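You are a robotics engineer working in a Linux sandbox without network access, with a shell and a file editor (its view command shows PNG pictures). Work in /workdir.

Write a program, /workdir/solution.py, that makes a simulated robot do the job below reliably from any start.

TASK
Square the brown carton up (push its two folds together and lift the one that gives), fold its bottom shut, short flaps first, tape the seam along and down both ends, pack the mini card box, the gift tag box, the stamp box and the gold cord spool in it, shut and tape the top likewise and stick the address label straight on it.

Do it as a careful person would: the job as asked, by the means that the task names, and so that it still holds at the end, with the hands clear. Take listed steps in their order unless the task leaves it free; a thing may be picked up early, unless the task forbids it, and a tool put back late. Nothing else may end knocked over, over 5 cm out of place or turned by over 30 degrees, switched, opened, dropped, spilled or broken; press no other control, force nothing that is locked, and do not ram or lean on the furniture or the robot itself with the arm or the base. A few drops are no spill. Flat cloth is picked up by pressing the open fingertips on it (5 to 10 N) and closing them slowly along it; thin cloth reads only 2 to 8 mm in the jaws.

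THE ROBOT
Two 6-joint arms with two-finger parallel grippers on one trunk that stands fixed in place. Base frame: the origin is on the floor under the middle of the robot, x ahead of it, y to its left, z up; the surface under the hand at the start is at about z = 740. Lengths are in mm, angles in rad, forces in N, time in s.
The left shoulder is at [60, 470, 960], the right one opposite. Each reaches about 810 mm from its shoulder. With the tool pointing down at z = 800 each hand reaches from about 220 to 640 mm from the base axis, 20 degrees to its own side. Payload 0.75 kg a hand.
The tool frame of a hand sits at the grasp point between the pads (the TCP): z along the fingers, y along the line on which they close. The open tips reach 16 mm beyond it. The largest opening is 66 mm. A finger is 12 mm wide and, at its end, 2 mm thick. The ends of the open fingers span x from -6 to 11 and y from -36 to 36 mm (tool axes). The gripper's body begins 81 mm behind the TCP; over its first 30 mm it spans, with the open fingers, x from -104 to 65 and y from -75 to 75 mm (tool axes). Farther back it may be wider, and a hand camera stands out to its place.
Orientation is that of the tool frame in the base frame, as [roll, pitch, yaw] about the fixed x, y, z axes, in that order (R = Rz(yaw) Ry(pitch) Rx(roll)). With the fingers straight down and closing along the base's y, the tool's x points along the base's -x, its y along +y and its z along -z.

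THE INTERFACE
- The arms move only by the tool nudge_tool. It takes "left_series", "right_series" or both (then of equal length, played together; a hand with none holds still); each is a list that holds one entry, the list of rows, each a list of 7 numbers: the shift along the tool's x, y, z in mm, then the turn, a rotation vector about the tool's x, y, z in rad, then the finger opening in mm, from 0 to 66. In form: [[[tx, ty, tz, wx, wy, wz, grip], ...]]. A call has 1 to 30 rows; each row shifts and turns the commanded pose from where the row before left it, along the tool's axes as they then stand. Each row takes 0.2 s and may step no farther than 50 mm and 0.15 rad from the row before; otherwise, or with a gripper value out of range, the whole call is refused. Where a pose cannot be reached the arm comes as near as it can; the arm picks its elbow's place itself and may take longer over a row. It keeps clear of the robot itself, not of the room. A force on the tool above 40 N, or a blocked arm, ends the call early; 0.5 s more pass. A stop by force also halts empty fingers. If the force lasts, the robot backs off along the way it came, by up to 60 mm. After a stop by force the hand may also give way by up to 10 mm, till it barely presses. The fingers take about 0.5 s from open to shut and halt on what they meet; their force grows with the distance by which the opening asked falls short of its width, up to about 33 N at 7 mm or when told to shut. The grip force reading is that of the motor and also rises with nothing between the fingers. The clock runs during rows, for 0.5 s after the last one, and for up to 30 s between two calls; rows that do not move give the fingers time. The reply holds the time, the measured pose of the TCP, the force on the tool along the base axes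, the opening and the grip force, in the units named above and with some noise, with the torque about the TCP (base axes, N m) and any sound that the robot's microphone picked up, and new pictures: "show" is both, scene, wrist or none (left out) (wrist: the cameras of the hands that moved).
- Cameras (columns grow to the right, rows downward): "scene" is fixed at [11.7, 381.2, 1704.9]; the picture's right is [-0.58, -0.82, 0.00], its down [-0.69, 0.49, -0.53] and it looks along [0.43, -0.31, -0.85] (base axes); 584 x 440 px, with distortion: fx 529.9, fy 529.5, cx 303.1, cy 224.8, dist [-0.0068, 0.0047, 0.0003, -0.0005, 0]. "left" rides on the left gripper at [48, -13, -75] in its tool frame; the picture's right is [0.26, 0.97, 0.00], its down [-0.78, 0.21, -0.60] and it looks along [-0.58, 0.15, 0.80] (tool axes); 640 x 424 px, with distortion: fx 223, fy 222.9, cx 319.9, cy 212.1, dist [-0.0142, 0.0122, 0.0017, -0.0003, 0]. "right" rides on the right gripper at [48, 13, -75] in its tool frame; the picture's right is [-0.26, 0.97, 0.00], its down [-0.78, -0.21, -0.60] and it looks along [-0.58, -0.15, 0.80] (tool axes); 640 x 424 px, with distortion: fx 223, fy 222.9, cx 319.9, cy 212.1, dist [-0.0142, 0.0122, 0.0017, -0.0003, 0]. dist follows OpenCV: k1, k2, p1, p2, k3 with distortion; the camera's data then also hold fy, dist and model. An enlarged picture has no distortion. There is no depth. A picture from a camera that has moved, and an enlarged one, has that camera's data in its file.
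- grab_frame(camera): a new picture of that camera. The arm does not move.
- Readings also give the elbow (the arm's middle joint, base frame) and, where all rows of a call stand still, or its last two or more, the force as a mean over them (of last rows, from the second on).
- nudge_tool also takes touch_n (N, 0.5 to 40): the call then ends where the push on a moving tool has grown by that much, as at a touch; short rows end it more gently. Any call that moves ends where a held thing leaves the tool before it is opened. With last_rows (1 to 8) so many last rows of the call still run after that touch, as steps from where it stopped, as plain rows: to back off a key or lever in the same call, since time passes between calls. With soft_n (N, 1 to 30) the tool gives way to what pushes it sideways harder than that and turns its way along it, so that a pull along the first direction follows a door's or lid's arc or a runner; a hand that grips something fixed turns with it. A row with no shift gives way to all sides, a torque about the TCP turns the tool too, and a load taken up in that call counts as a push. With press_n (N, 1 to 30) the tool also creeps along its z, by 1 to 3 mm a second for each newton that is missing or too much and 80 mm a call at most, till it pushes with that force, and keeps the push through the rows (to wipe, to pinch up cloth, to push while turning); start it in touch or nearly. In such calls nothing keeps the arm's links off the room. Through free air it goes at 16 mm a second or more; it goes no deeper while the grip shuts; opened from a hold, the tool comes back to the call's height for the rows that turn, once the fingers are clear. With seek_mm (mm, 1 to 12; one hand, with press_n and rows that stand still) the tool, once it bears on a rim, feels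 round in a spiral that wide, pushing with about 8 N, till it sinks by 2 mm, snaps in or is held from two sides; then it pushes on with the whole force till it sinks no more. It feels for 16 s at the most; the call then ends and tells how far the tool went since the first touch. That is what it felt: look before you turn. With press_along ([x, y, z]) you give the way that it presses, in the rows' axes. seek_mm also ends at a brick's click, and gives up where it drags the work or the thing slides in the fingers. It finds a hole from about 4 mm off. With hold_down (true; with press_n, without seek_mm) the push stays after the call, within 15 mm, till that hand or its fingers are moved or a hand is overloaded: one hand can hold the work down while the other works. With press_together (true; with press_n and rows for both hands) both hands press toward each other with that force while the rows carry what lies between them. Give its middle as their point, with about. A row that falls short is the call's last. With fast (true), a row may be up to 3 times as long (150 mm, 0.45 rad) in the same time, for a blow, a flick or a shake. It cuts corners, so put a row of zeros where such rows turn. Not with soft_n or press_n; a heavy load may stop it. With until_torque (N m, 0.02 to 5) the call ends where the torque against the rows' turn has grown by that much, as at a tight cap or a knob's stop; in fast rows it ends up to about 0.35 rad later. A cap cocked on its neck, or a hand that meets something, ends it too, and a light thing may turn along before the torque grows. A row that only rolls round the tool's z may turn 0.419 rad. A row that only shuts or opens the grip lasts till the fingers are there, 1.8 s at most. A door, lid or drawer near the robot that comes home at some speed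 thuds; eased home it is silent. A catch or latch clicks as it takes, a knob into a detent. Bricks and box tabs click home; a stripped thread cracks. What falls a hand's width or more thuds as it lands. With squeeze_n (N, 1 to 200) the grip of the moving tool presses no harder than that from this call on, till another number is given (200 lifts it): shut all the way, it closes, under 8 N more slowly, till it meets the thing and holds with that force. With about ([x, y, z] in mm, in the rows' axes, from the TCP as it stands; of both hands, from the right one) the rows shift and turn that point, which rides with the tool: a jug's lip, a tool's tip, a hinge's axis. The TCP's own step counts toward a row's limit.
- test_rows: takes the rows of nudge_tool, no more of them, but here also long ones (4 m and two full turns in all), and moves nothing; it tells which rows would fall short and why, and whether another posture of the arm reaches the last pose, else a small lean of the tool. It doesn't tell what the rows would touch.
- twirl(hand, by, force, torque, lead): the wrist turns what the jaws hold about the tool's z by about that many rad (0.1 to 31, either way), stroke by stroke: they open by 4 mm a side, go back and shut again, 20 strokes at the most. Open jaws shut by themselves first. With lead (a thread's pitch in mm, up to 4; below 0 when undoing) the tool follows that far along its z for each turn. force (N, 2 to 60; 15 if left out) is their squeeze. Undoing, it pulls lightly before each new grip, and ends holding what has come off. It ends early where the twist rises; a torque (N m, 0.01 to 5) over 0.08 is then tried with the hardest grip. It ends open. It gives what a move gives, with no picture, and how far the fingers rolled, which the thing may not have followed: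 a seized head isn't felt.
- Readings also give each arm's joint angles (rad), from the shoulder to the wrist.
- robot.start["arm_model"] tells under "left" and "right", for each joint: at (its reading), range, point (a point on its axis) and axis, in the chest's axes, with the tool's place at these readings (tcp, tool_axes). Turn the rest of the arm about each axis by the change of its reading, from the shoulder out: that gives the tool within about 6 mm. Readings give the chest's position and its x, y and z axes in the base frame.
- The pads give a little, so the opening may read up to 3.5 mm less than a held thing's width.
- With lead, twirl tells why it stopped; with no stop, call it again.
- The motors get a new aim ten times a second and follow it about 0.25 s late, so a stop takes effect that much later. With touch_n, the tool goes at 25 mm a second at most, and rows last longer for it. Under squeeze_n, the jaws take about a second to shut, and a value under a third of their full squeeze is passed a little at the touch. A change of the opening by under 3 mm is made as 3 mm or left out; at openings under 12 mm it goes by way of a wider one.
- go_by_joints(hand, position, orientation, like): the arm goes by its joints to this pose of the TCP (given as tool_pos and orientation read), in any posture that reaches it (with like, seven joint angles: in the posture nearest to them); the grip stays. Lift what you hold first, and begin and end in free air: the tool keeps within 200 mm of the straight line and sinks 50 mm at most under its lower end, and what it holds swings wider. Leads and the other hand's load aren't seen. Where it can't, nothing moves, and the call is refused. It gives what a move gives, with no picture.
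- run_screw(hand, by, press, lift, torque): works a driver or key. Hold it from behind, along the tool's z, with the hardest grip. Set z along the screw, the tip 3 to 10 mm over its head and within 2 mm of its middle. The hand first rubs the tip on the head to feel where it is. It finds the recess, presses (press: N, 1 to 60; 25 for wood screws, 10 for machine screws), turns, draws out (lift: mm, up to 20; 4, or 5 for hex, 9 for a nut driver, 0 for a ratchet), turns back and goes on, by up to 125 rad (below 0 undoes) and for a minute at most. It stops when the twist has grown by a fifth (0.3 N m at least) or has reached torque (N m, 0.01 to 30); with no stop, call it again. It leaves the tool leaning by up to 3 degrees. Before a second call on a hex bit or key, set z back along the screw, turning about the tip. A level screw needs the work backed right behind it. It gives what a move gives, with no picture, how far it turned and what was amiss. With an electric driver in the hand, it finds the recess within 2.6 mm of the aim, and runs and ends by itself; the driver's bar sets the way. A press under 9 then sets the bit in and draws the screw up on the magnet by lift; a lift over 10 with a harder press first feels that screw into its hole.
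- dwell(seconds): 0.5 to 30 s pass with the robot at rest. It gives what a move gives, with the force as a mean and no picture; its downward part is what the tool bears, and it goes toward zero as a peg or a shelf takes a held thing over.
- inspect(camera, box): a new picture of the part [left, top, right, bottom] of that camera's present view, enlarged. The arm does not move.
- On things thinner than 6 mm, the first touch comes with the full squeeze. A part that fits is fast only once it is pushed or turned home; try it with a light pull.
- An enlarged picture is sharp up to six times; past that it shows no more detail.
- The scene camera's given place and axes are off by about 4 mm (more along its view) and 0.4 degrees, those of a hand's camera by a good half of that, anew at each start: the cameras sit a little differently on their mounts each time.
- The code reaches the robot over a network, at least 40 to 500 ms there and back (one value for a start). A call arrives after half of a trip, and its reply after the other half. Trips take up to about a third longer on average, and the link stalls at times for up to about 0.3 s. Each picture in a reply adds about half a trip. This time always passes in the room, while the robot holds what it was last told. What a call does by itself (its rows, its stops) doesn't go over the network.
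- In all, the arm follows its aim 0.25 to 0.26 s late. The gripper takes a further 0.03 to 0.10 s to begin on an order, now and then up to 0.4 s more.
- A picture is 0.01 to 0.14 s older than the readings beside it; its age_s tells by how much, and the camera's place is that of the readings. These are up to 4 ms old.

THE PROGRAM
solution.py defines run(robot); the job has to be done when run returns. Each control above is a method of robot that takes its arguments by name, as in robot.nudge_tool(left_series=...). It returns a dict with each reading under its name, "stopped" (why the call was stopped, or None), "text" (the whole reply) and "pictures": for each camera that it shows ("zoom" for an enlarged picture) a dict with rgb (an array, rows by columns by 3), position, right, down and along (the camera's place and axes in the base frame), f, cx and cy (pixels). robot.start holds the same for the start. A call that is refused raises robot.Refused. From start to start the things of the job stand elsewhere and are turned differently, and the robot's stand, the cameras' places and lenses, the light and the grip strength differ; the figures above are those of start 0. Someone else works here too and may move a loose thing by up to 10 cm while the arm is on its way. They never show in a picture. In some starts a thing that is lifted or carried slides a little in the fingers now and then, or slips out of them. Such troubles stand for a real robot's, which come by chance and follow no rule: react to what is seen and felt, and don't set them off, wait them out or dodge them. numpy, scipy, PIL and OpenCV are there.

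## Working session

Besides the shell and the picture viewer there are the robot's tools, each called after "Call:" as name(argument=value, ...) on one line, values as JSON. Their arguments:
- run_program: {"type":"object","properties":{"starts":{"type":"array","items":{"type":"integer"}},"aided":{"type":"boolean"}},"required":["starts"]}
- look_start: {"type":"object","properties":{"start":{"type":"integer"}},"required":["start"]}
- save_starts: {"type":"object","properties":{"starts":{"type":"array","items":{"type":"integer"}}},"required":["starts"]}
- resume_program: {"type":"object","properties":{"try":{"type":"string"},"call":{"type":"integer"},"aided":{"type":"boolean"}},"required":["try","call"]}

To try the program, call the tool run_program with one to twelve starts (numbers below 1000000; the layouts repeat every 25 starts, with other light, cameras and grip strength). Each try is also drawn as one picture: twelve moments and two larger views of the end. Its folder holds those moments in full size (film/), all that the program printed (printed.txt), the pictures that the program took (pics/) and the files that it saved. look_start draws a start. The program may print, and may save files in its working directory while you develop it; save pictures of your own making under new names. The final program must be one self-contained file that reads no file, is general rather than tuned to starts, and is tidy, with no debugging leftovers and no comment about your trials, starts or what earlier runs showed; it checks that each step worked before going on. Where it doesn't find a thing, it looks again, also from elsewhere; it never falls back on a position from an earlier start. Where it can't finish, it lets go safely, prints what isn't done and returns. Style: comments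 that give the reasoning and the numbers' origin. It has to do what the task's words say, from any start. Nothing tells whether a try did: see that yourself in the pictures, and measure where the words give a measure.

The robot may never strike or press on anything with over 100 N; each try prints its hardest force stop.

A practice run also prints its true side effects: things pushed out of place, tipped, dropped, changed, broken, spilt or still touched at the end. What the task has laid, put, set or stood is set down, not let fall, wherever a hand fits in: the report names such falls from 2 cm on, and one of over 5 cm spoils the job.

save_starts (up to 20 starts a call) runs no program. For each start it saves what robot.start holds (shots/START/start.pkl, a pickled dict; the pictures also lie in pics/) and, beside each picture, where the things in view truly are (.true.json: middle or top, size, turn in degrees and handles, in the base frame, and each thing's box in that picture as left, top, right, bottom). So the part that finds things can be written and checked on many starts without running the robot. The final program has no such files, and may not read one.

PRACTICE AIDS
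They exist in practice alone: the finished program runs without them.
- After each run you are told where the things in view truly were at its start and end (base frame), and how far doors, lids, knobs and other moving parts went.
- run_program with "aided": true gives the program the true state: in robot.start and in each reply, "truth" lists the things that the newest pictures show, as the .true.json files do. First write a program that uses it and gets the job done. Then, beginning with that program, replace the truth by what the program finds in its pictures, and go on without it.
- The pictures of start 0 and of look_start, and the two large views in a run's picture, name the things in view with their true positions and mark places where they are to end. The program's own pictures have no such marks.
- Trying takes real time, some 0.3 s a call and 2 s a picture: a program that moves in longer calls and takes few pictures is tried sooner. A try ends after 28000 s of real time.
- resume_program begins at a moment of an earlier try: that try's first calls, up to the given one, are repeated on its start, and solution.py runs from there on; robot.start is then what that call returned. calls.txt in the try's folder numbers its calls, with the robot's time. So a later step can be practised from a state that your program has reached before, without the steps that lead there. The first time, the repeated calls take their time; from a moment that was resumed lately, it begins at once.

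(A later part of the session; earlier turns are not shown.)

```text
truly, at the start (base frame, mm): brown carton middle [424.0, 158.0, 742.0], turned -76.0 degrees; mini card box middle [540.0, 424.0, 761.0], turned -101.0 degrees; brown carton inside top [380.0, 147.0, 823.0], turned -76.0 degrees; gift tag box middle [451.0, 439.0, 758.0], turned -106.0 degrees; stamp box middle [376.0, 504.0, 759.0], turned -99.0 degrees; gold cord spool middle [355.0, 412.0, 761.0], turned 77.0 degrees; address label middle [403.0, -336.0, 815.0], turned -91.0 degrees; brown carton back bottom flap middle [374.0, -19.0, 751.0], turned to 0.0 degrees (shut 90.0, open 0.0); brown carton front bottom flap middle [335.0, 136.0, 742.0], turned to 0.0 degrees (shut 90.0, open 0.0); brown carton left bottom flap middle [331.0, 166.0, 748.0], turned to 0.0 degrees (shut 90.0, open 0.0); brown carton back wall middle [463.0, 3.0, 751.0], turned to 178.0 degrees (shut 90.0, open 0.0); brown carton left wall middle [416.0, 187.0, 748.0], turned to 2.0 degrees (shut 90.0, open 0.0); goods tray middle [452.0, 443.0, 745.0], turned -103.0 degrees; brown carton back top flap middle [551.0, 25.0, 751.0], turned to 0.0 degrees (shut 90.0, open 0.0); brown carton front top flap middle [512.0, 180.0, 742.0], turned to 0.0 degrees (shut 90.0, open 0.0); brown carton left top flap middle [501.0, 209.0, 748.0], turned to 0.0 degrees (shut 90.0, open 0.0)
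truly, at the end (base frame, mm): brown carton middle [483.0, 91.0, 792.0], turned -37.0 degrees; address label middle [411.0, -7.0, 845.0], turned 54.0 degrees; brown carton left top flap middle [380.0, 68.0, 839.0], turned to 89.9 degrees (shut 90.0, open 0.0); brown carton back top flap middle [415.0, -11.0, 843.0], turned to 90.2 degrees (shut 90.0, open 0.0); brown carton front top flap middle [459.0, 59.0, 843.0], turned to 90.2 degrees (shut 90.0, open 0.0); brown carton left wall middle [347.0, 91.0, 792.0], turned to 87.6 degrees (shut 90.0, open 0.0); brown carton right top flap middle [493.0, -20.0, 839.0], turned to 90.1 degrees (shut 90.0, open 0.0); brown carton back wall middle [390.0, -43.0, 792.0], turned to 92.4 degrees (shut 90.0, open 0.0); red tape gun middle [484.0, -179.0, 769.0], turned -12.0 degrees; label feeder middle [429.0, -337.0, 777.0], turned -91.0 degrees; brown carton right wall middle [526.0, -43.0, 792.0], turned to 87.6 degrees (shut 90.0, open 0.0); brown carton left bottom flap middle [380.0, 68.0, 745.0], turned to 89.7 degrees (shut 90.0, open 0.0); brown carton front bottom flap middle [459.0, 59.0, 742.0], turned to 90.0 degrees (shut 90.0, open 0.0); goods tray middle [452.0, 443.0, 745.0], turned -103.0 degrees
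truly, parts that move: brown carton back bottom flap turns from 90 (shut) to 0 (open) degrees: 0 at the start, -42.1 to 90.4 on the way, 90 at the end; brown carton front bottom flap turns from 90 (shut) to 0 (open) degrees: 0 at the start, -48.4 to 90.3 on the way, 90 at the end; brown carton left bottom flap turns from 90 (shut) to 0 (open) degrees: 0 at the start, 0 to 152 on the way, 89.7 at the end; brown carton back wall turns from 90 (shut) to 0 (open) degrees: 178 at the start, 45 to 178 on the way, 92.4 at the end; brown carton left wall turns from 90 (shut) to 0 (open) degrees: 2 at the start, 2 to 135 on the way, 87.6 at the end; brown carton back top flap turns from 90 (shut) to 0 (open) degrees: 0 at the start, -48.1 to 90.3 on the way, 90.2 at the end; brown carton front top flap turns from 90 (shut) to 0 (open) degrees: 0 at the start, -40.8 to 90.3 on the way, 90.2 at the end; brown carton left top flap turns from 90 (shut) to 0 (open) degrees: 0 at the start, 0 to 109.7 on the way, 89.9 at the end
Trouble: the stamp box has moved.
Trouble: the tape did not run off in one piece.
Trouble: the tape did not run off in one piece.
Trouble: the tape did not run off in one piece.
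The carton is packed, taped and labelled; the label is 0.5 degrees off the seam.

start 314: the program ran to its end; ended at 1668 s after 772 calls; force stops 0; side effects: none; picture: runs/119_start314/film.png
truly, at the start (base frame, mm): brown carton middle [469.0, -40.0, 742.0], turned -74.0 degrees; mini card box middle [567.0, 236.0, 761.0], turned -94.0 degrees; brown carton inside top [426.0, -53.0, 823.0], turned -74.0 degrees; gift tag box middle [477.0, 240.0, 758.0], turned -99.0 degrees; stamp box middle [394.0, 296.0, 759.0], turned -92.0 degrees; gold cord spool middle [384.0, 202.0, 761.0], turned 84.0 degrees; address label middle [371.0, -535.0, 815.0], turned -91.0 degrees; brown carton back bottom flap middle [426.0, -219.0, 751.0], turned to 0.0 degrees (shut 90.0, open 0.0); brown carton right bottom flap middle [438.0, -247.0, 745.0], turned to -0.0 degrees (shut 90.0, open 0.0); brown carton front bottom flap middle [381.0, -66.0, 742.0], turned to 0.0 degrees (shut 90.0, open 0.0); brown carton back wall middle [514.0, -194.0, 751.0], turned to 178.0 degrees (shut 90.0, open 0.0); brown carton left bottom flap middle [376.0, -36.0, 748.0], turned to 0.0 degrees (shut 90.0, open 0.0); brown carton left wall middle [460.0, -11.0, 748.0], turned to 2.0 degrees (shut 90.0, open 0.0); goods tray middle [477.0, 245.0, 745.0], turned -96.0 degrees; brown carton back top flap middle [601.0, -168.0, 751.0], turned to 0.0 degrees (shut 90.0, open 0.0); red tape gun middle [486.0, -381.0, 769.0], turned -5.0 degrees
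truly, at the end (base frame, mm): brown carton middle [470.0, 27.0, 792.0], turned -37.0 degrees; address label middle [400.0, -74.0, 845.0], turned -126.0 degrees; brown carton left top flap middle [368.0, 3.0, 839.0], turned to 89.9 degrees (shut 90.0, open 0.0); brown carton back top flap middle [402.0, -75.0, 843.0], turned to 90.2 degrees (shut 90.0, open 0.0); brown carton front top flap middle [446.0, -5.0, 843.0], turned to 90.2 degrees (shut 90.0, open 0.0); brown carton left wall middle [334.0, 26.0, 792.0], turned to 87.6 degrees (shut 90.0, open 0.0); brown carton right top flap middle [480.0, -84.0, 837.0], turned to 93.2 degrees (shut 90.0, open 0.0); brown carton back wall middle [378.0, -108.0, 792.0], turned to 92.4 degrees (shut 90.0, open 0.0); brown carton right wall middle [514.0, -107.0, 792.0], turned to 87.6 degrees (shut 90.0, open 0.0); goods tray middle [477.0, 245.0, 745.0], turned -96.0 degrees; red tape gun middle [501.0, -384.0, 769.0], turned -3.0 degrees; label feeder middle [397.0, -536.0, 777.0], turned -91.0 degrees
truly, parts that move: brown carton back bottom flap turns from 90 (shut) to 0 (open) degrees: 0 at the start, -42 to 90.4 on the way, 90 at the end; brown carton right bottom flap turns from 90 (shut) to 0 (open) degrees: -0 at the start, -0.1 to 154.4 on the way, 89.7 at the end; brown carton front bottom flap turns from 90 (shut) to 0 (open) degrees: 0 at the start, -49.2 to 90.3 on the way, 90 at the end; brown carton back wall turns from 90 (shut) to 0 (open) degrees: 178 at the start, 45 to 178 on the way, 92.4 at the end; brown carton left bottom flap turns from 90 (shut) to 0 (open) degrees: 0 at the start, 0 to 151.6 on the way, 89.7 at the end; brown carton left wall turns from 90 (shut) to 0 (open) degrees: 2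 at the start, 2 to 135 on the way, 87.6 at the end; brown carton back top flap turns from 90 (shut) to 0 (open) degrees: 0 at the start, -48.8 to 90.4 on the way, 90.2 at the end; brown carton left top flap turns from 90 (shut) to 0 (open) degrees: 0 at the start, 0 to 109.7 on the way, 89.9 at the end
Trouble: the gift tag box has moved.
Trouble: a move did not run through.
The carton is packed, taped and labelled; the label is 0.3 degrees off the seam.

start 315: the program ran to its end; ended at 1410 s after 722 calls; force stops 0; side effects: none; picture: runs/119_start315/film.png
truly, at the start (base frame, mm): brown carton middle [449.0, 155.0, 742.0], turned -87.0 degrees; mini card box middle [537.0, 424.0, 761.0], turned -113.0 degrees; brown carton inside top [405.0, 153.0, 823.0], turned -87.0 degrees; gift tag box middle [454.0, 458.0, 758.0], turned -118.0 degrees; stamp box middle [395.0, 539.0, 759.0], turned -111.0 degrees; gold cord spool middle [354.0, 454.0, 761.0], turned 65.0 degrees; address label middle [366.0, -361.0, 815.0], turned -110.0 degrees; brown carton back bottom flap middle [365.0, -9.0, 751.0], turned to 0.0 degrees (shut 90.0, open 0.0); brown carton front bottom flap middle [358.0, 151.0, 742.0], turned to 0.0 degrees (shut 90.0, open 0.0); brown carton left bottom flap middle [360.0, 181.0, 748.0], turned to 0.0 degrees (shut 90.0, open 0.0); brown carton back wall middle [457.0, -4.0, 751.0], turned to 178.0 degrees (shut 90.0, open 0.0); brown carton left wall middle [448.0, 185.0, 748.0], turned to 2.0 degrees (shut 90.0, open 0.0); goods tray middle [456.0, 463.0, 745.0], turned -115.0 degrees; red tape gun middle [434.0, -192.0, 769.0], turned 7.0 degrees; brown carton back top flap middle [548.0, 0.0, 751.0],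 turned to 0.0 degrees (shut 90.0, open 0.0); brown carton front top flap middle [540.0, 160.0, 742.0], turned to 0.0 degrees (shut 90.0, open 0.0)
truly, at the end (base frame, mm): brown carton middle [474.0, 102.0, 792.0], turned -37.0 degrees; address label middle [402.0, 2.0, 845.0], turned 53.0 degrees; brown carton left top flap middle [371.0, 79.0, 839.0], turned to 89.9 degrees (shut 90.0, open 0.0); brown carton back top flap middle [405.0, 0.0, 843.0], turned to 90.2 degrees (shut 90.0, open 0.0); brown carton front top flap middle [450.0, 70.0, 843.0], turned to 90.2 degrees (shut 90.0, open 0.0); brown carton left wall middle [338.0, 103.0, 792.0], turned to 87.6 degrees (shut 90.0, open 0.0); brown carton right top flap middle [483.0, -9.0, 839.0], turned to 89.9 degrees (shut 90.0, open 0.0); brown carton back wall middle [380.0, -32.0, 792.0], turned to 92.4 degrees (shut 90.0, open 0.0); red tape gun middle [446.0, -195.0, 769.0], turned 8.0 degrees; brown carton right wall middle [516.0, -33.0, 792.0], turned to 87.6 degrees (shut 90.0, open 0.0); label feeder middle [391.0, -370.0, 777.0], turned -110.0 degrees; goods tray middle [456.0, 463.0, 745.0], turned -115.0 degrees
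truly, parts that move: brown carton back bottom flap turns from 90 (shut) to 0 (open) degrees: 0 at the start, -40.5 to 90.4 on the way, 90 at the end; brown carton front bottom flap turns from 90 (shut) to 0 (open) degrees: 0 at the start, -48.4 to 90.3 on the way, 90 at the end; brown carton left bottom flap turns from 90 (shut) to 0 (open) degrees: 0 at the start, 0 to 151.4 on the way, 89.7 at the end; brown carton back wall turns from 90 (shut) to 0 (open) degrees: 178 at the start, 45 to 178 on the way, 92.4 at the end; brown carton left wall turns from 90 (shut) to 0 (open) degrees: 2 at the start, 2 to 135 on the way, 87.6 at the end; brown carton back top flap turns from 90 (shut) to 0 (open) degrees: 0 at the start, -47.9 to 90.3 on the way, 90.2 at the end; brown carton front top flap turns from 90 (shut) to 0 (open) degrees: 0 at the start, -42.1 to 90.3 on the way, 90.2 at the end; brown carton left top flap turns from 90 (shut) to 0 (open) degrees: 0 at the start, 0 to 109.8 on the way, 89.9 at the end
The carton is packed, taped and labelled; the label is 0.6 degrees off the seam.

start 316: the program ran to its end; ended at 1341 s after 748 calls; force stops 0; side effects: none; picture: runs/119_start316/film.png
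truly, at the start (base frame, mm): brown carton middle [458.0, 49.0, 742.0], turned -104.0 degrees; mini card box middle [601.0, 287.0, 761.0], turned -95.0 degrees; brown carton inside top [415.0, 60.0, 823.0], turned -104.0 degrees; gift tag box middle [511.0, 293.0, 758.0], turned -100.0 degrees; stamp box middle [429.0, 351.0, 759.0], turned -93.0 degrees; gold cord spool middle [418.0, 257.0, 761.0], turned 83.0 degrees; address label middle [431.0, -539.0, 815.0], turned -77.0 degrees; brown carton back bottom flap middle [332.0, -84.0, 751.0], turned to 0.0 degrees (shut 90.0, open 0.0); brown carton right bottom flap middle [328.0, -114.0, 745.0], turned to -0.0 degrees (shut 90.0, open 0.0); brown carton back wall middle [420.0, -106.0, 751.0], turned to 178.0 degrees (shut 90.0, open 0.0); brown carton right wall middle [413.0, -135.0, 745.0], turned to 2.0 degrees (shut 90.0, open 0.0); brown carton back top flap middle [509.0, -128.0, 751.0], turned to 0.0 degrees (shut 90.0, open 0.0); brown carton right top flap middle [498.0, -156.0, 745.0], turned to -0.0 degrees (shut 90.0, open 0.0); brown carton front bottom flap middle [370.0, 71.0, 742.0], turned to 0.0 degrees (shut 90.0, open 0.0); brown carton left bottom flap middle [381.0, 100.0, 748.0], turned to 0.0 degrees (shut 90.0, open 0.0); brown carton left wall middle [466.0, 79.0, 748.0], turned to 2.0 degrees (shut 90.0, open 0.0)
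truly, at the end (base frame, mm): brown carton middle [472.0, 55.0, 792.0], turned -36.0 degrees; address label middle [403.0, -46.0, 845.0], turned -126.0 degrees; brown carton left top flap middle [370.0, 30.0, 839.0], turned to 89.9 degrees (shut 90.0, open 0.0); brown carton back top flap middle [405.0, -48.0, 843.0], turned to 90.2 degrees (shut 90.0, open 0.0); brown carton front top flap middle [448.0, 22.0, 843.0], turned to 90.2 degrees (shut 90.0, open 0.0); brown carton right top flap middle [484.0, -56.0, 839.0], turned to 89.9 degrees (shut 90.0, open 0.0); brown carton back wall middle [382.0, -81.0, 792.0], turned to 92.4 degrees (shut 90.0, open 0.0); brown carton left wall middle [336.0, 52.0, 792.0], turned to 87.6 degrees (shut 90.0, open 0.0); brown carton right wall middle [517.0, -78.0, 792.0], turned to 87.6 degrees (shut 90.0, open 0.0); goods tray middle [511.0, 298.0, 745.0], turned -97.0 degrees; red tape gun middle [537.0, -340.0, 769.0], turned -3.0 degrees; label feeder middle [456.0, -533.0, 777.0], turned -77.0 degrees
truly, parts that move: brown carton back bottom flap turns from 90 (shut) to 0 (open) degrees: 0 at the start, -46.4 to 90.4 on the way, 90 at the end; brown carton right bottom flap turns from 90 (shut) to 0 (open) degrees: -0 at the start, -0.1 to 153.7 on the way, 89.7 at the end; brown carton back wall turns from 90 (shut) to 0 (open) degrees: 178 at the start, 45 to 178 on the way, 92.4 at the end; brown carton right wall turns from 90 (shut) to 0 (open) degrees: 2 at the start, 2 to 135 on the way, 87.6 at the end; brown carton back top flap turns from 90 (shut) to 0 (open) degrees: 0 at the start, -48.2 to 90.3 on the way, 90.2 at the end; brown carton right top flap turns from 90 (shut) to 0 (open) degrees: -0 at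 the start, -0 to 150.1 on the way, 89.9 at the end; brown carton front bottom flap turns from 90 (shut) to 0 (open) degrees: 0 at the start, -47.8 to 90.4 on the way, 90 at the end; brown carton left bottom flap turns from 90 (shut) to 0 (open) degrees: 0 at the start, 0 to 151.7 on the way, 89.7 at the end
Trouble: the stamp box is not in the hand.
The carton is packed, taped and labelled; the label is 0.1 degrees off the seam.

start 317: the program ran to its end; ended at 1444 s after 761 calls; force stops 0; side effects: none; picture: runs/119_start317/film.png
truly, at the start (base frame, mm): mini card box middle [614.0, 421.0, 761.0], turned -105.0 degrees; brown carton inside top [442.0, 179.0, 823.0], turned -89.0 degrees; gift tag box middle [527.0, 443.0, 758.0], turned -110.0 degrees; stamp box middle [457.0, 514.0, 759.0], turned -103.0 degrees; gold cord spool middle [429.0, 423.0, 761.0], turned 73.0 degrees; address label middle [427.0, -383.0, 815.0], turned -57.0 degrees; brown carton back bottom flap middle [399.0, 18.0, 751.0], turned to 0.0 degrees (shut 90.0, open 0.0); brown carton front bottom flap middle [396.0, 178.0, 742.0], turned to 0.0 degrees (shut 90.0, open 0.0); brown carton back wall middle [490.0, 20.0, 751.0], turned to 178.0 degrees (shut 90.0, open 0.0); brown carton left bottom flap middle [399.0, 208.0, 748.0], turned to 0.0 degrees (shut 90.0, open 0.0); goods tray middle [528.0, 447.0, 745.0], turned -107.0 degrees; brown carton left wall middle [486.0, 210.0, 748.0], turned to 2.0 degrees (shut 90.0, open 0.0); brown carton back top flap middle [582.0, 22.0, 751.0], turned to 0.0 degrees (shut 90.0, open 0.0); red tape gun middle [489.0, -197.0, 769.0], turned -1.0 degrees; brown carton left top flap middle [574.0, 211.0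, 748.0], turned to 0.0 degrees (shut 90.0, open 0.0); brown carton front top flap middle [578.0, 181.0, 742.0], turned to 0.0 degrees (shut 90.0, open 0.0)
truly, at the end (base frame, mm): brown carton middle [473.0, 84.0, 792.0], turned -36.0 degrees; address label middle [406.0, -17.0, 845.0], turned -127.0 degrees; brown carton left top flap middle [370.0, 60.0, 839.0], turned to 89.9 degrees (shut 90.0, open 0.0); brown carton back top flap middle [405.0, -19.0, 843.0], turned to 90.2 degrees (shut 90.0, open 0.0); brown carton front top flap middle [449.0, 52.0, 843.0], turned to 90.2 degrees (shut 90.0, open 0.0); brown carton right top flap middle [483.0, -27.0, 839.0], turned to 90.0 degrees (shut 90.0, open 0.0); brown carton left wall middle [337.0, 82.0, 792.0], turned to 87.6 degrees (shut 90.0, open 0.0); brown carton back wall middle [381.0, -51.0, 792.0], turned to 92.4 degrees (shut 90.0, open 0.0); brown carton right wall middle [517.0, -50.0, 792.0], turned to 87.6 degrees (shut 90.0, open 0.0); red tape gun middle [504.0, -197.0, 769.0], turned 2.0 degrees; label feeder middle [449.0, -369.0, 777.0], turned -57.0 degrees; goods tray middle [529.0, 447.0, 745.0], turned -107.0 degrees
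truly, parts that move: brown carton back bottom flap turns from 90 (shut) to 0 (open) degrees: 0 at the start, -40.8 to 90.4 on the way, 90 at the end; brown carton front bottom flap turns from 90 (shut) to 0 (open) degrees: 0 at the start, -48.9 to 90.3 on the way, 90 at the end; brown carton back wall turns from 90 (shut) to 0 (open) degrees: 178 at the start, 45 to 178 on the way, 92.4 at the end; brown carton left bottom flap turns from 90 (shut) to 0 (open) degrees: 0 at the start, 0 to 151.3 on the way, 89.7 at the end; brown carton left wall turns from 90 (shut) to 0 (open) degrees: 2 at the start, 2 to 135 on the way, 87.6 at the end; brown carton back top flap turns from 90 (shut) to 0 (open) degrees: 0 at the start, -47.7 to 90.3 on the way, 90.2 at the end; brown carton left top flap turns from 90 (shut) to 0 (open) degrees: 0 at the start, 0 to 109.7 on the way, 89.9 at the end; brown carton front top flap turns from 90 (shut) to 0 (open) degrees: 0 at the start, -43 to 90.3 on the way, 90.2 at the end
Trouble: the stamp box is not in the hand.
The carton is packed, taped and labelled; the label is 0.7 degrees off the seam.

start 318: the program ran to its end; ended at 1347 s after 722 calls; force stops 0; side effects: none; picture: runs/119_start318/film.png
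truly, at the start (base frame, mm): brown carton middle [448.0, 137.0, 742.0], turned -86.0 degrees; mini card box middle [540.0, 370.0, 761.0], turned -104.0 degrees; brown carton inside top [403.0, 134.0, 823.0], turned -86.0 degrees; gift tag box middle [452.0, 390.0, 758.0], turned -109.0 degrees; stamp box middle [381.0, 461.0, 759.0], turned -102.0 degrees; gold cord spool middle [355.0, 370.0, 761.0], turned 74.0 degrees; address label middle [376.0, -417.0, 815.0], turned -118.0 degrees; brown carton back bottom flap middle [368.0, -29.0, 751.0], turned to 0.0 degrees (shut 90.0, open 0.0); brown carton back wall middle [459.0, -22.0, 751.0], turned to 178.0 degrees (shut 90.0, open 0.0); brown carton front bottom flap middle [357.0, 131.0, 742.0], turned to 0.0 degrees (shut 90.0, open 0.0); brown carton left bottom flap middle [358.0, 161.0, 748.0], turned to 0.0 degrees (shut 90.0, open 0.0); goods tray middle [454.0, 395.0, 745.0], turned -106.0 degrees; brown carton left wall middle [446.0, 167.0, 748.0], turned to 2.0 degrees (shut 90.0, open 0.0); brown carton back top flap middle [550.0, -16.0, 751.0], turned to 0.0 degrees (shut 90.0, open 0.0); red tape gun middle [462.0, -221.0, 769.0], turned -3.0 degrees; brown carton front top flap middle [539.0, 144.0, 742.0], turned to 0.0 degrees (shut 90.0, open 0.0)
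truly, at the end (base frame, mm): brown carton middle [465.0, 55.0, 792.0], turned -36.0 degrees; address label middle [397.0, -46.0, 845.0], turned 55.0 degrees; brown carton left top flap middle [363.0, 30.0, 839.0], turned to 89.9 degrees (shut 90.0, open 0.0); brown carton back top flap middle [399.0, -48.0, 843.0], turned to 90.2 degrees (shut 90.0, open 0.0); brown carton front top flap middle [441.0, 22.0, 843.0], turned to 90.2 degrees (shut 90.0, open 0.0); brown carton right top flap middle [477.0, -56.0, 839.0], turned to 90.1 degrees (shut 90.0, open 0.0); brown carton back wall middle [375.0, -81.0, 792.0], turned to 92.3 degrees (shut 90.0, open 0.0); brown carton left wall middle [329.0, 52.0, 792.0], turned to 87.7 degrees (shut 90.0, open 0.0); red tape gun middle [472.0, -228.0, 769.0], turned -3.0 degrees; brown carton right wall middle [511.0, -78.0, 792.0], turned to 87.7 degrees (shut 90.0, open 0.0); brown carton left bottom flap middle [363.0, 30.0, 745.0], turned to 89.7 degrees (shut 90.0, open 0.0); label feeder middle [399.0, -429.0, 777.0], turned -118.0 degrees; goods tray middle [454.0, 395.0, 745.0], turned -106.0 degrees
truly, parts that move: brown carton back bottom flap turns from 90 (shut) to 0 (open) degrees: 0 at the start, -43.6 to 90.4 on the way, 90 at the end; brown carton back wall turns from 90 (shut) to 0 (open) degrees: 178 at the start, 45 to 178 on the way, 92.3 at the end; brown carton front bottom flap turns from 90 (shut) to 0 (open) degrees: 0 at the start, -48.3 to 90.3 on the way, 90 at the end; brown carton left bottom flap turns from 90 (shut) to 0 (open) degrees: 0 at the start, 0 to 151.5 on the way, 89.7 at the end; brown carton left wall turns from 90 (shut) to 0 (open) degrees: 2 at the start, 2 to 135 on the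 way, 87.7 at the end; brown carton back top flap turns from 90 (shut) to 0 (open) degrees: 0 at the start, -48.5 to 90.3 on the way, 90.2 at the end; brown carton front top flap turns from 90 (shut) to 0 (open) degrees: 0 at the start, -40.6 to 90.3 on the way, 90.2 at the end; brown carton left top flap turns from 90 (shut) to 0 (open) degrees: 0 at the start, 0 to 109.7 on the way, 89.9 at the end
The carton is packed, taped and labelled; the label is 0.5 degrees off the seam.

start 319: the program ran to its end; ended at 1535 s after 730 calls; force stops 0; side effects: none; picture: runs/119_start319/film.png
truly, at the start (base frame, mm): brown carton middle [466.0, 109.0, 742.0], turned -95.0 degrees; mini card box middle [595.0, 383.0, 761.0], turned -100.0 degrees; brown carton inside top [422.0, 113.0, 823.0], turned -95.0 degrees; gift tag box middle [506.0, 397.0, 758.0], turned -105.0 degrees; stamp box middle [430.0, 462.0, 759.0], turned -98.0 degrees; gold cord spool middle [410.0, 370.0, 761.0], turned 78.0 degrees; address label middle [435.0, -397.0, 815.0], turned -89.0 degrees; brown carton back bottom flap middle [361.0, -42.0, 751.0], turned to 0.0 degrees (shut 90.0, open 0.0); brown carton back wall middle [452.0, -50.0, 751.0], turned to 178.0 degrees (shut 90.0, open 0.0); brown carton left bottom flap middle [382.0, 147.0, 748.0], turned to 0.0 degrees (shut 90.0, open 0.0); goods tray middle [507.0, 402.0, 745.0], turned -102.0 degrees; brown carton front bottom flap middle [375.0, 117.0, 742.0], turned to 0.0 degrees (shut 90.0, open 0.0); brown carton back top flap middle [543.0, -58.0, 751.0], turned to 0.0 degrees (shut 90.0, open 0.0); brown carton left wall middle [469.0, 139.0, 748.0], turned to 2.0 degrees (shut 90.0, open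 0.0); red tape gun middle [478.0, -239.0, 769.0], turned 3.0 degrees; brown carton front top flap middle [557.0, 101.0, 742.0], turned to 0.0 degrees (shut 90.0, open 0.0)
truly, at the end (base frame, mm): brown carton middle [482.0, 54.0, 792.0], turned -36.0 degrees; address label middle [413.0, -46.0, 845.0], turned 53.0 degrees; brown carton left top flap middle [380.0, 29.0, 839.0], turned to 89.9 degrees (shut 90.0, open 0.0); brown carton back top flap middle [415.0, -49.0, 843.0], turned to 90.2 degrees (shut 90.0, open 0.0); brown carton front top flap middle [458.0, 21.0, 843.0], turned to 90.2 degrees (shut 90.0, open 0.0); brown carton right top flap middle [493.0, -57.0, 839.0], turned to 90.4 degrees (shut 90.0, open 0.0); brown carton back wall middle [391.0, -82.0, 792.0], turned to 92.4 degrees (shut 90.0, open 0.0); brown carton left wall middle [346.0, 52.0, 792.0], turned to 87.6 degrees (shut 90.0, open 0.0); red tape gun middle [495.0, -242.0, 769.0], turned 10.0 degrees; brown carton right wall middle [527.0, -80.0, 792.0], turned to 87.6 degrees (shut 90.0, open 0.0); label feeder middle [461.0, -397.0, 777.0], turned -89.0 degrees; goods tray middle [507.0, 402.0, 745.0], turned -102.0 degrees
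truly, parts that move: brown carton back bottom flap turns from 90 (shut) to 0 (open) degrees: 0 at the start, -43.5 to 90.4 on the way, 90 at the end; brown carton back wall turns from 90 (shut) to 0 (open) degrees: 178 at the start, 45 to 178 on the way, 92.4 at the end; brown carton left bottom flap turns from 90 (shut) to 0 (open) degrees: 0 at the start, 0 to 151.4 on the way, 89.7 at the end; brown carton front bottom flap turns from 90 (shut) to 0 (open) degrees: 0 at the start, -48.5 to 90.4 on the way, 90 at the end; brown carton back top flap turns from 90 (shut) to 0 (open) degrees: 0 at the start, -47.7 to 90.4 on the way, 90.2 at the end; brown carton left wall turns from 90 (shut) to 0 (open) degrees: 2 at the start, 2 to 135 on the way, 87.6 at the end; brown carton front top flap turns from 90 (shut) to 0 (open) degrees: 0 at the start, -42.2 to 90.3 on the way, 90.2 at the end; brown carton left top flap turns from 90 (shut) to 0 (open) degrees: 0 at the start, 0 to 109.7 on the way, 89.9 at the end
The carton is packed, taped and labelled; the label is 0.5 degrees off the seam.

start 320: the program ran to its end; ended at 1333 s after 718 calls; force stops 0; side effects: none; picture: runs/119_start320/film.png
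truly, at the start (base frame, mm): brown carton middle [432.0, 30.0, 742.0], turned -90.0 degrees; mini card box middle [505.0, 285.0, 761.0], turned -86.0 degrees; brown carton inside top [387.0, 30.0, 823.0], turned -90.0 degrees; gift tag box middle [416.0, 277.0, 758.0], turned -91.0 degrees; stamp box middle [326.0, 322.0, 759.0], turned -84.0 degrees; gold cord spool middle [329.0, 227.0, 761.0], turned 92.0 degrees; address label middle [346.0, -517.0, 815.0], turned -98.0 degrees; goods tray middle [415.0, 282.0, 745.0], turned -88.0 degrees; brown carton back bottom flap middle [340.0, -129.0, 751.0], turned to 0.0 degrees (shut 90.0, open 0.0); brown carton right bottom flap middle [343.0, -160.0, 745.0], turned to -0.0 degrees (shut 90.0, open 0.0); brown carton back wall middle [431.0, -130.0, 751.0], turned to 178.0 degrees (shut 90.0, open 0.0); brown carton left bottom flap middle [345.0, 60.0, 748.0], turned to 0.0 degrees (shut 90.0, open 0.0); brown carton left wall middle [432.0, 60.0, 748.0], turned to 2.0 degrees (shut 90.0, open 0.0); brown carton front bottom flap middle [341.0, 30.0, 742.0], turned to 0.0 degrees (shut 90.0, open 0.0); brown carton back top flap middle [522.0, -131.0, 751.0], turned to 0.0 degrees (shut 90.0, open 0.0); brown carton left top flap middle [520.0, 59.0, 748.0], turned to 0.0 degrees (shut 90.0, open 0.0)
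truly, at the end (base frame, mm): brown carton middle [468.0, 56.0, 792.0], turned -36.0 degrees; address label middle [399.0, -43.0, 845.0], turned 55.0 degrees; brown carton left top flap middle [366.0, 31.0, 839.0], turned to 90.0 degrees (shut 90.0, open 0.0); brown carton back top flap middle [402.0, -47.0, 843.0], turned to 90.2 degrees (shut 90.0, open 0.0); brown carton front top flap middle [445.0, 23.0, 843.0], turned to 90.2 degrees (shut 90.0, open 0.0); brown carton back wall middle [378.0, -80.0, 792.0], turned to 92.4 degrees (shut 90.0, open 0.0); brown carton right top flap middle [480.0, -55.0, 837.0], turned to 93.4 degrees (shut 90.0, open 0.0); brown carton left wall middle [332.0, 53.0, 792.0], turned to 87.6 degrees (shut 90.0, open 0.0); red tape gun middle [436.0, -308.0, 769.0], turned -10.0 degrees; brown carton right wall middle [514.0, -77.0, 792.0], turned to 87.6 degrees (shut 90.0, open 0.0); goods tray middle [415.0, 282.0, 745.0], turned -88.0 degrees; label feeder middle [371.0, -521.0, 777.0], turned -98.0 degrees
truly, parts that move: brown carton back bottom flap turns from 90 (shut) to 0 (open) degrees: 0 at the start, -40.9 to 90.4 on the way, 90 at the end; brown carton right bottom flap turns from 90 (shut) to 0 (open) degrees: -0 at the start, -0.1 to 154.1 on the way, 89.7 at the end; brown carton back wall turns from 90 (shut) to 0 (open) degrees: 178 at the start, 45 to 178 on the way, 92.4 at the end; brown carton left bottom flap turns from 90 (shut) to 0 (open) degrees: 0 at the start, 0 to 151.9 on the way, 89.7 at the end; brown carton left wall turns from 90 (shut) to 0 (open) degrees: 2 at the start, 2 to 135 on the way, 87.6 at the end; brown carton front bottom flap turns from 90 (shut) to 0 (open) degrees: 0 at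 the start, -49.1 to 90.4 on the way, 90 at the end; brown carton back top flap turns from 90 (shut) to 0 (open) degrees: 0 at the start, -47.8 to 90.4 on the way, 90.2 at the end; brown carton left top flap turns from 90 (shut) to 0 (open) degrees: 0 at the start, 0 to 109.6 on the way, 90 at the end
The carton is packed, taped and labelled; the label is 0.9 degrees off the seam.

start 321: the program ran to its end; ended at 1482 s after 716 calls; force stops 0; side effects: none; picture: runs/119_start321/film.png
truly, at the start (base frame, mm): brown carton middle [399.0, 60.0, 742.0], turned -84.0 degrees; mini card box middle [480.0, 320.0, 761.0], turned -90.0 degrees; brown carton inside top [355.0, 55.0, 823.0], turned -84.0 degrees; gift tag box middle [390.0, 319.0, 758.0], turned -95.0 degrees; stamp box middle [304.0, 370.0, 759.0], turned -88.0 degrees; gold cord spool middle [300.0, 275.0, 761.0], turned 88.0 degrees; address label middle [347.0, -482.0, 815.0], turned -93.0 degrees; goods tray middle [390.0, 324.0, 745.0], turned -92.0 degrees; brown carton back bottom flap middle [325.0, -109.0, 751.0], turned to 0.0 degrees (shut 90.0, open 0.0); brown carton front bottom flap middle [308.0, 50.0, 742.0], turned to 0.0 degrees (shut 90.0, open 0.0); brown carton left bottom flap middle [309.0, 81.0, 748.0], turned to 0.0 degrees (shut 90.0, open 0.0); brown carton left wall middle [396.0, 90.0, 748.0], turned to 2.0 degrees (shut 90.0, open 0.0); brown carton left top flap middle [483.0, 99.0, 748.0], turned to 0.0 degrees (shut 90.0, open 0.0); brown carton back wall middle [416.0, -99.0, 751.0], turned to 178.0 degrees (shut 90.0, open 0.0); brown carton front top flap middle [490.0, 69.0, 742.0], turned to 0.0 degrees (shut 90.0, open 0.0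); brown carton back top flap middle [506.0, -90.0, 751.0], turned to 0.0 degrees (shut 90.0, open 0.0)
truly, at the end (base frame, mm): brown carton middle [470.0, 53.0, 792.0], turned -37.0 degrees; address label middle [402.0, -48.0, 845.0], turned 54.0 degrees; brown carton left top flap middle [367.0, 30.0, 839.0], turned to 89.9 degrees (shut 90.0, open 0.0); brown carton back top flap middle [401.0, -49.0, 843.0], turned to 90.2 degrees (shut 90.0, open 0.0); brown carton front top flap middle [445.0, 21.0, 843.0], turned to 90.2 degrees (shut 90.0, open 0.0); brown carton left wall middle [334.0, 53.0, 792.0], turned to 87.7 degrees (shut 90.0, open 0.0); brown carton back wall middle [377.0, -82.0, 792.0], turned to 92.3 degrees (shut 90.0, open 0.0); brown carton right top flap middle [480.0, -58.0, 836.0], turned to 93.9 degrees (shut 90.0, open 0.0); red tape gun middle [443.0, -281.0, 769.0], turned 15.0 degrees; brown carton right wall middle [513.0, -81.0, 792.0], turned to 87.7 degrees (shut 90.0, open 0.0); goods tray middle [390.0, 324.0, 745.0], turned -92.0 degrees; label feeder middle [373.0, -483.0, 777.0], turned -93.0 degrees
truly, parts that move: brown carton back bottom flap turns from 90 (shut) to 0 (open) degrees: 0 at the start, -44.3 to 90.4 on the way, 90 at the end; brown carton front bottom flap turns from 90 (shut) to 0 (open) degrees: 0 at the start, -49 to 90.3 on the way, 90 at the end; brown carton left bottom flap turns from 90 (shut) to 0 (open) degrees: 0 at the start, 0 to 151.8 on the way, 89.7 at the end; brown carton left wall turns from 90 (shut) to 0 (open) degrees: 2 at the start, 2 to 135 on the way, 87.7 at the end; brown carton left top flap turns from 90 (shut) to 0 (open) degrees: 0 at the start, 0 to 109.7 on the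 way, 89.9 at the end; brown carton back wall turns from 90 (shut) to 0 (open) degrees: 178 at the start, 45 to 178 on the way, 92.3 at the end; brown carton front top flap turns from 90 (shut) to 0 (open) degrees: 0 at the start, -39.5 to 90.4 on the way, 90.2 at the end; brown carton back top flap turns from 90 (shut) to 0 (open) degrees: 0 at the start, -48.5 to 90.4 on the way, 90.2 at the end
The carton is packed, taped and labelled; the label is 0.7 degrees off the seam.
```

```bash
cd /workdir; for s in 316 317 314; do echo "--- $s"; grep -n -B8 -A2 "not in the hand\|did not run through" runs/119_start$s/log.txt | grep -v "pick look\|strip" | cut -c1-170; done; echo; grep -n "^== .*seal\|Trouble\| roller \|lay (\|heard" runs/119_start313/log.txt | cut -c1-110 | sed -n 25,140p
```

```text
--- 316
258-   unmoved carton 0.67 [ 0. -1.  0.] 0.14
259-== 446 pack stamp box
261-located [450] stamp [426 349] 87 e[-3 -2 -1]
262-   pick pack the stamp box left 0.85 (0,0,8,14) [403.  47.]
263-   unmoved stamp box 0.87 [-0.  0. -1.] 0.01
264-   grasp stamp box [-1.  1. -1.] [ 2. -2.  3.]
265-   grasp stamp box [-0. -1. -0.] [ 1. -1.  4.]
266:Trouble: the stamp box is not in the hand.
267-   ['pack', 'grasp', 'feel']
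268-   seek 0.71
--- 317
218-   unmoved carton 0.66 [-0.  0.  1.] 0.20
219-== 453 pack stamp box
221-located [457] stamp [454 511] 77 e[-3 -3 -1]
222-   pick pack the stamp box left 1.06 (0,0,8,14) [403.  48.]
223-   unmoved stamp box 0.85 [-0.  0. -1.] 0.12
224-   grasp stamp box [-0.  1. -0.] [ 1. -1.  4.]
225-   grasp stamp box [ 1.  1. -3.] [ 0. -0.  7.]
226:Trouble: the stamp box is not in the hand.
227-   ['pack', 'grasp', 'feel']
228-   seek 0.72
--- 314
278-located [494] gold [385 203] 84 e[1 1 0]
279-   pick pack the gold cord spool left 3.51 (150,0,0,10) [401.  12.]
280-   unmoved gold cord spool 0.91 [-0. -1.  0.] 0.01
281-   grasp gold cord spool [ 1. -0. -0.] [1. 0. 3.]
282-   grasp gold cord spool [ 0. -1. -3.] [-0. -1.  3.]
283-   [call 502] stopped in row 4 (left hand): the held thing left the tool; the commanded pose is now the measured one
284-A move ended early: stopped in row 4 (left hand): the held thing left the tool; the commanded pose is now the measured one.
285:Trouble: a move did not run through.
286-   ['pack', 'move', 'ran']
287-   seek 0.74

147:   lay (-125.30,-25) [-106.   -2.    6.]
148:   [call 308] heard: rip
149:   lay (-125.30,-43) [-103.   -1.   -2.]
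150:   [call 313] heard: snap
220:Trouble: the stamp box has moved.
283:== 601 seal 
300: roller [637] [149 11 33] axis [1 -57 -4] w22 err [0 3 -1 0 2 -1]
302: roller [641] [143 1 -11] axis [0 -57 -1] w22 err [-1 2 -1 0 3 0]
303:   [call 645] heard: rip
304:   lay (125.30,-42) [115.  -2. -37.]
305:   lay (125.30,-42) [ 95.  -1. -19.]
306:   [call 647] heard: rip
307:   lay (125.30,-5) [90. -1. 15.]
309: roller [651] [110 9 18] axis [-1 -57 -2] w22 err [0 2 -1 0 3 0]
310:   lay (96,11.80) [99. -1. 10.]
311:   [call 657] heard: rip
312:   lay (88,11.80) [100.   1.   8.]
313:   [call 658] heard: rip, rip
314:   lay (20,11.80) [30. -1. 10.]
316: roller [663] [21 -1 23] axis [0 -57 0] w22 err [0 3 -1 1 4 0]
318:   lay (26,11.80) [27.  0.  9.]
319:   [call 669] heard: rip
320:   lay (-40,11.80) [-34.   0.  10.]
321:   [call 670] heard: rip, rip
322:   lay (-110,11.80) [-110.    1.    9.]
324: roller [674] [-146 -20 -1] axis [-1 -57 -1] w22 err [2 3 0 2 3 1]
325:   lay (-125.30,-25) [-123.   -1.  -17.]
326:   lay (-125.30,-25) [-109.   -2.    5.]
327:   lay (-125.30,-43) [-109.   -1.   -3.]
328:Trouble: the tape did not run off in one piece.
338:   [call 688] heard: snap
344:== 699 seal 
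362: roller [735] [149 3 35] axis [1 -57 -1] w22 err [-1 3 -1 -1 2 -1]
364: roller [739] [146 1 -12] axis [1 -57 -1] w22 err [-1 2 -1 0 3 0]
365:   [call 744] heard: rip
366:   lay (125.30,-42) [117.  -3. -37.]
367:   lay (125.30,-42) [ 95.  -1. -21.]
368:   [call 746] heard: rip
369:   lay (125.30,-5) [91. -1. 15.]
371: roller [750] [107 16 17] axis [-2 -57 -4] w22 err [-1 3 -1 1 4 -1]
372:   lay (96,11.80) [100.  -2.  12.]
373:   [call 755] heard: rip
374:   lay (88,11.80) [102.   0.   9.]
375:   [call 756] heard: rip, rip
376:   lay (20,11.80) [30. -2. 10.]
378: roller [761] [22 -2 23] axis [0 -57 0] w22 err [1 3 -2 2 3 0]
380:   lay (26,11.80) [29.  0. 12.]
381:   [call 767] heard: rip
382:   lay (-40,11.80) [-36.  -2.  11.]
383:   [call 768] heard: rip, rip
384:   lay (-110,11.80) [-109.   -0.    9.]
386: roller [772] [-145 -22 0] axis [0 -57 0] w22 err [2 3 0 2 4 1]
387:   lay (-125.30,-25) [-123.   -4.  -19.]
388:   lay (-125.30,-25) [-110.   -4.    4.]
389:   lay (-125.30,-43) [-110.   -1.   -1.]
390:Trouble: the tape did not run off in one piece.
399:   [call 785] heard: snap
405:== 796 seal 
424: roller [832] [151 1 34] axis [1 -57 -1] w22 err [0 3 -1 -1 4 -1]
426: roller [836] [145 4 -11] axis [0 -57 -1] w22 err [-1 3 -1 -1 4 0]
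427:   [call 841] heard: rip
428:   lay (125.30,-42) [116.  -3. -36.]
429:   lay (125.30,-42) [ 96.  -2. -22.]
430:   [call 843] heard: rip
431:   lay (125.30,-5) [90. -3. 16.]
433: roller [847] [107 14 16] axis [-2 -57 -4] w22 err [-1 3 -1 0 3 0]
434:   [call 850] heard: rip
435:   lay (96,11.80) [98. -0. 12.]
436:   lay (88,11.80) [99.  1. 10.]
437:   [call 852] heard: rip, rip
438:   lay (20,11.80) [27. -2. 11.]
440: roller [857] [18 0 19] axis [0 -57 0] w22 err [0 3 -1 1 3 -1]
442:   lay (26,11.80) [28. -2. 11.]
443:   [call 863] heard: rip, rip
444:   lay (-40,11.80) [-36.  -3.   9.]
445:   [call 864] heard: rip, rip
446:   lay (-110,11.80) [-109.    1.    9.]
448: roller [868] [-143 -23 1] axis [0 -57 0] w22 err [4 2 -1 3 2 0]
449:   lay (-125.30,-25) [-121.   -3.  -18.]
450:   lay (-125.30,-25) [-109.   -3.    4.]
451:   lay (-125.30,-43) [-108.   -1.   -3.]
452:Trouble: the tape did not run off in one piece.
461:   [call 882] heard: snap
467:== 893 seal 
486: roller [927] [150 3 34] axis [1 -57 -1] w22 err [-1 3 -1 -1 3 -1]
488: roller [931] [146 1 -12] axis [1 -57 -1] w22 err [0 3 -1 0 3 -1]
489:   [call 936] heard: rip
490:   lay (125.30,-42) [115.  -3. -36.]
491:   lay (125.30,-42) [ 95.  -2. -20.]
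492:   [call 938] heard: rip
493:   lay (125.30,-5) [90. -3. 14.]
495: roller [942] [106 16 17] axis [-2 -57 -4] w22 err [-1 4 -1 0 3 -1]
496:   lay (96,11.80) [101.  -1.  12.]
497:   [call 946] heard: rip
498:   lay (88,11.80) [102.   0.  10.]
499:   [call 947] heard: rip, rip
500:   lay (20,11.80) [30. -1. 10.]
502: roller [952] [19 -1 20] axis [0 -57 0] w22 err [0 3 -1 0 3 -1]
504:   lay (26,11.80) [28. -0. 10.]
505:   [call 959] heard: rip
506:   lay (-40,11.80) [-36.  -2.  11.]
507:   [call 960] heard: rip, rip
508:   lay (-110,11.80) [-109.   -1.    9.]
510: roller [964] [-147 -1 2] axis [-1 -57 0] w22 err [2 3 1 2 4 1]
511:   [call 967] heard: rip
512:   lay (-125.30,-25) [-122.   -1.  -16.]
513:   lay (-125.30,-25) [-110.   -1.    6.]
514:   lay (-125.30,-43) [-109.   -1.   -1.]
515:   [call 970] heard: rip, rip
516:   [call 971] heard: rip
517:   [call 974] heard: snap
```

```bash
cd /workdir; for s in 316 317; do grep -A12 "not in the hand" runs/119_start$s/log.txt | grep located; done; sed -n '315,343p;385,389p;447,451p;509,514p' runs/119_start313/log.txt | cut -c1-200; grep -n "roller" src/x_truth.py; sed -n '670,680p' runs/119_start313/calls.txt | cut -c1-200; ls runs/119_start313 | tr '\n' ' ' | cut -c1-1500
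```

```text
located [474] stamp [522 320] 89 e[-3 -3 -1]
located [485] stamp [516 488] 78 e[-2 -3 -2]
   held gun 0.75 [-0.4  1.5 -0.7  0.2 -0.8 -1.1]
 roller [663] [21 -1 23] axis [0 -57 0] w22 err [0 3 -1 1 4 0]
   pick hold the carton left 0.25 z[-0.27 -0.55 -0.79] y[-0.1   0.83 -0.55]
   lay (26,11.80) [27.  0.  9.]
   [call 669] heard: rip
   lay (-40,11.80) [-34.   0.  10.]
   [call 670] heard: rip, rip
   lay (-110,11.80) [-110.    1.    9.]
   held gun 0.84 [-1.   0.6 -0.3  0.5 -0.9 -0.1]
 roller [674] [-146 -20 -1] axis [-1 -57 -1] w22 err [2 3 0 2 3 1]
   lay (-125.30,-25) [-123.   -1.  -17.]
   lay (-125.30,-25) [-109.   -2.    5.]
   lay (-125.30,-43) [-109.   -1.   -3.]
Trouble: the tape did not run off in one piece.
   ['seal', 'tape', 'lay']
   strip 146.16 186.05
   strip 145.47 186.06
   strip 148.18 186.05
   strip 136.85 186.12
   seek 0.82
carton [687] K[428 39 795] hd -36 up[0 -1 57] skew 92 F0[90,90,90,90] err 6
   pick handle the tape gun right 3.62 (z[-0.02 -0.01 -1.  ] y[ 0.01 -1.    0.01],12,45,-15)
       #0 short -5 ball[ 16 71 -78] at[ 430 -279 835] strain 0.6[ 33 34 100 -165 -40 28]
   [call 688] heard: snap
   pick look left 0.11 (112,46,0)
   pick look right 0.06 (-112,46,0)
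   strip 358.63 438.72
   fit 438.72 0.81
carton [699] K[428 37 793] hd -36 up[0 0 57] skew 92 F0[90,90,90,90] err 4
   held gun 0.81 [-1.7  1.1 -0.6 -0.  -0.9  0.2]
 roller [772] [-145 -22 0] axis [0 -57 0] w22 err [2 3 0 2 4 1]
   lay (-125.30,-25) [-123.   -4.  -19.]
   lay (-125.30,-25) [-110.   -4.    4.]
   lay (-125.30,-43) [-110.   -1.   -1.]
   held gun 0.82 [-0.5  0.6  0.6 -0.3 -0.5  0.3]
 roller [868] [-143 -23 1] axis [0 -57 0] w22 err [4 2 -1 3 2 0]
   lay (-125.30,-25) [-121.   -3.  -18.]
   lay (-125.30,-25) [-109.   -3.    4.]
   lay (-125.30,-43) [-108.   -1.   -3.]
   held gun 0.82 [-2.2  1.1 -0.6 -0.2 -0.8  0.3]
 roller [964] [-147 -1 2] axis [-1 -57 0] w22 err [2 3 1 2 4 1]
   [call 967] heard: rip
   lay (-125.30,-25) [-122.   -1.  -16.]
   lay (-125.30,-25) [-110.   -1.    6.]
   lay (-125.30,-43) [-109.   -1.   -1.]
86:        G = inv(job.seam_frame()) @ job.rig.right.now @ inv(job.grip); out = '   roller [%d] %s axis %s w%.0f' % (job.rig.robot.n, np.round(G[:3, 3]), np.round(G[:3, 2] / DEG), job.rig.right.width)
670 1354.0 s nudge_tool
671 1358.2 s nudge_tool
672 1358.5 s inspect
673 1359.1 s grab_frame
674 1359.7 s inspect
675 1361.5 s nudge_tool
676 1363.0 s nudge_tool
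677 1364.4 s nudge_tool
678 1365.8 s nudge_tool
679 1367.7 s nudge_tool
680 1369.1 s nudge_tool
calls.txt ck_000.pkl ck_061.pkl ck_100.pkl ck_1005.pkl ck_1025.pkl ck_116.pkl ck_148.pkl ck_170.pkl ck_192.pkl ck_232.pkl ck_324.pkl ck_331.pkl ck_346.pkl ck_362.pkl ck_395.pkl ck_421.pkl ck_448.pkl ck_464.pkl ck_498.pkl ck_522.pkl ck_544.pkl ck_563.pkl ck_601.pkl ck_699.pkl ck_796.pkl ck_893.pkl ck_985.pkl ck_992.pkl film film.png log.txt pics printed.txt see_034.pkl see_039.pkl see_044.pkl see_048.pkl see_052.pkl see_056.pkl see_061.pkl see_065.pkl see_074.pkl see_079.pkl see_094.pkl see_100.pkl see_1002.pkl see_1015.pkl see_1018.pkl see_1030.pkl see_1042.pkl see_105.pkl see_116.pkl see_120.pkl see_130.pkl see_135.pkl see_148.pkl see_152.pkl see_170.pkl see_174.pkl see_192.pkl see_196.pkl see_207.pkl see_211.pkl see_223.pkl see_232.pkl see_236.pkl see_240.pkl see_248.pkl see_252.pkl see_267.pkl see_271.pkl see_281.pkl see_292.pkl see_303.pkl see_319.pkl see_331.pkl see_335.pkl see_346.pkl see_351.pkl see_362.pkl see_366.pkl see_377.pkl see_382.pkl see_395.pkl see_399.pkl see_401.pkl see_414.pkl see_421.pkl see_425.pkl see_427.pkl see_441.pkl see_448.pkl see_452.pkl see_454.pkl see_459.pkl see_464.pkl see_468.pkl see_472.pkl see_474.pkl see_491.pkl see_498.pkl see_502.pkl see_504.pkl see_515.pkl see_522.pkl see_526.pkl see_544.pkl see_548.pkl see_563.pkl see_567.pkl see_578.pkl see_582.pkl see_592.pkl see_601.pkl see_605.pkl see_609.pkl see_619.pkl see_623.pkl see_637.pkl see_641.pkl see_651.pkl see_663.pkl see_674.pkl see_687.pkl see_699.pkl see_703.pkl see_707.pkl see_717.
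```

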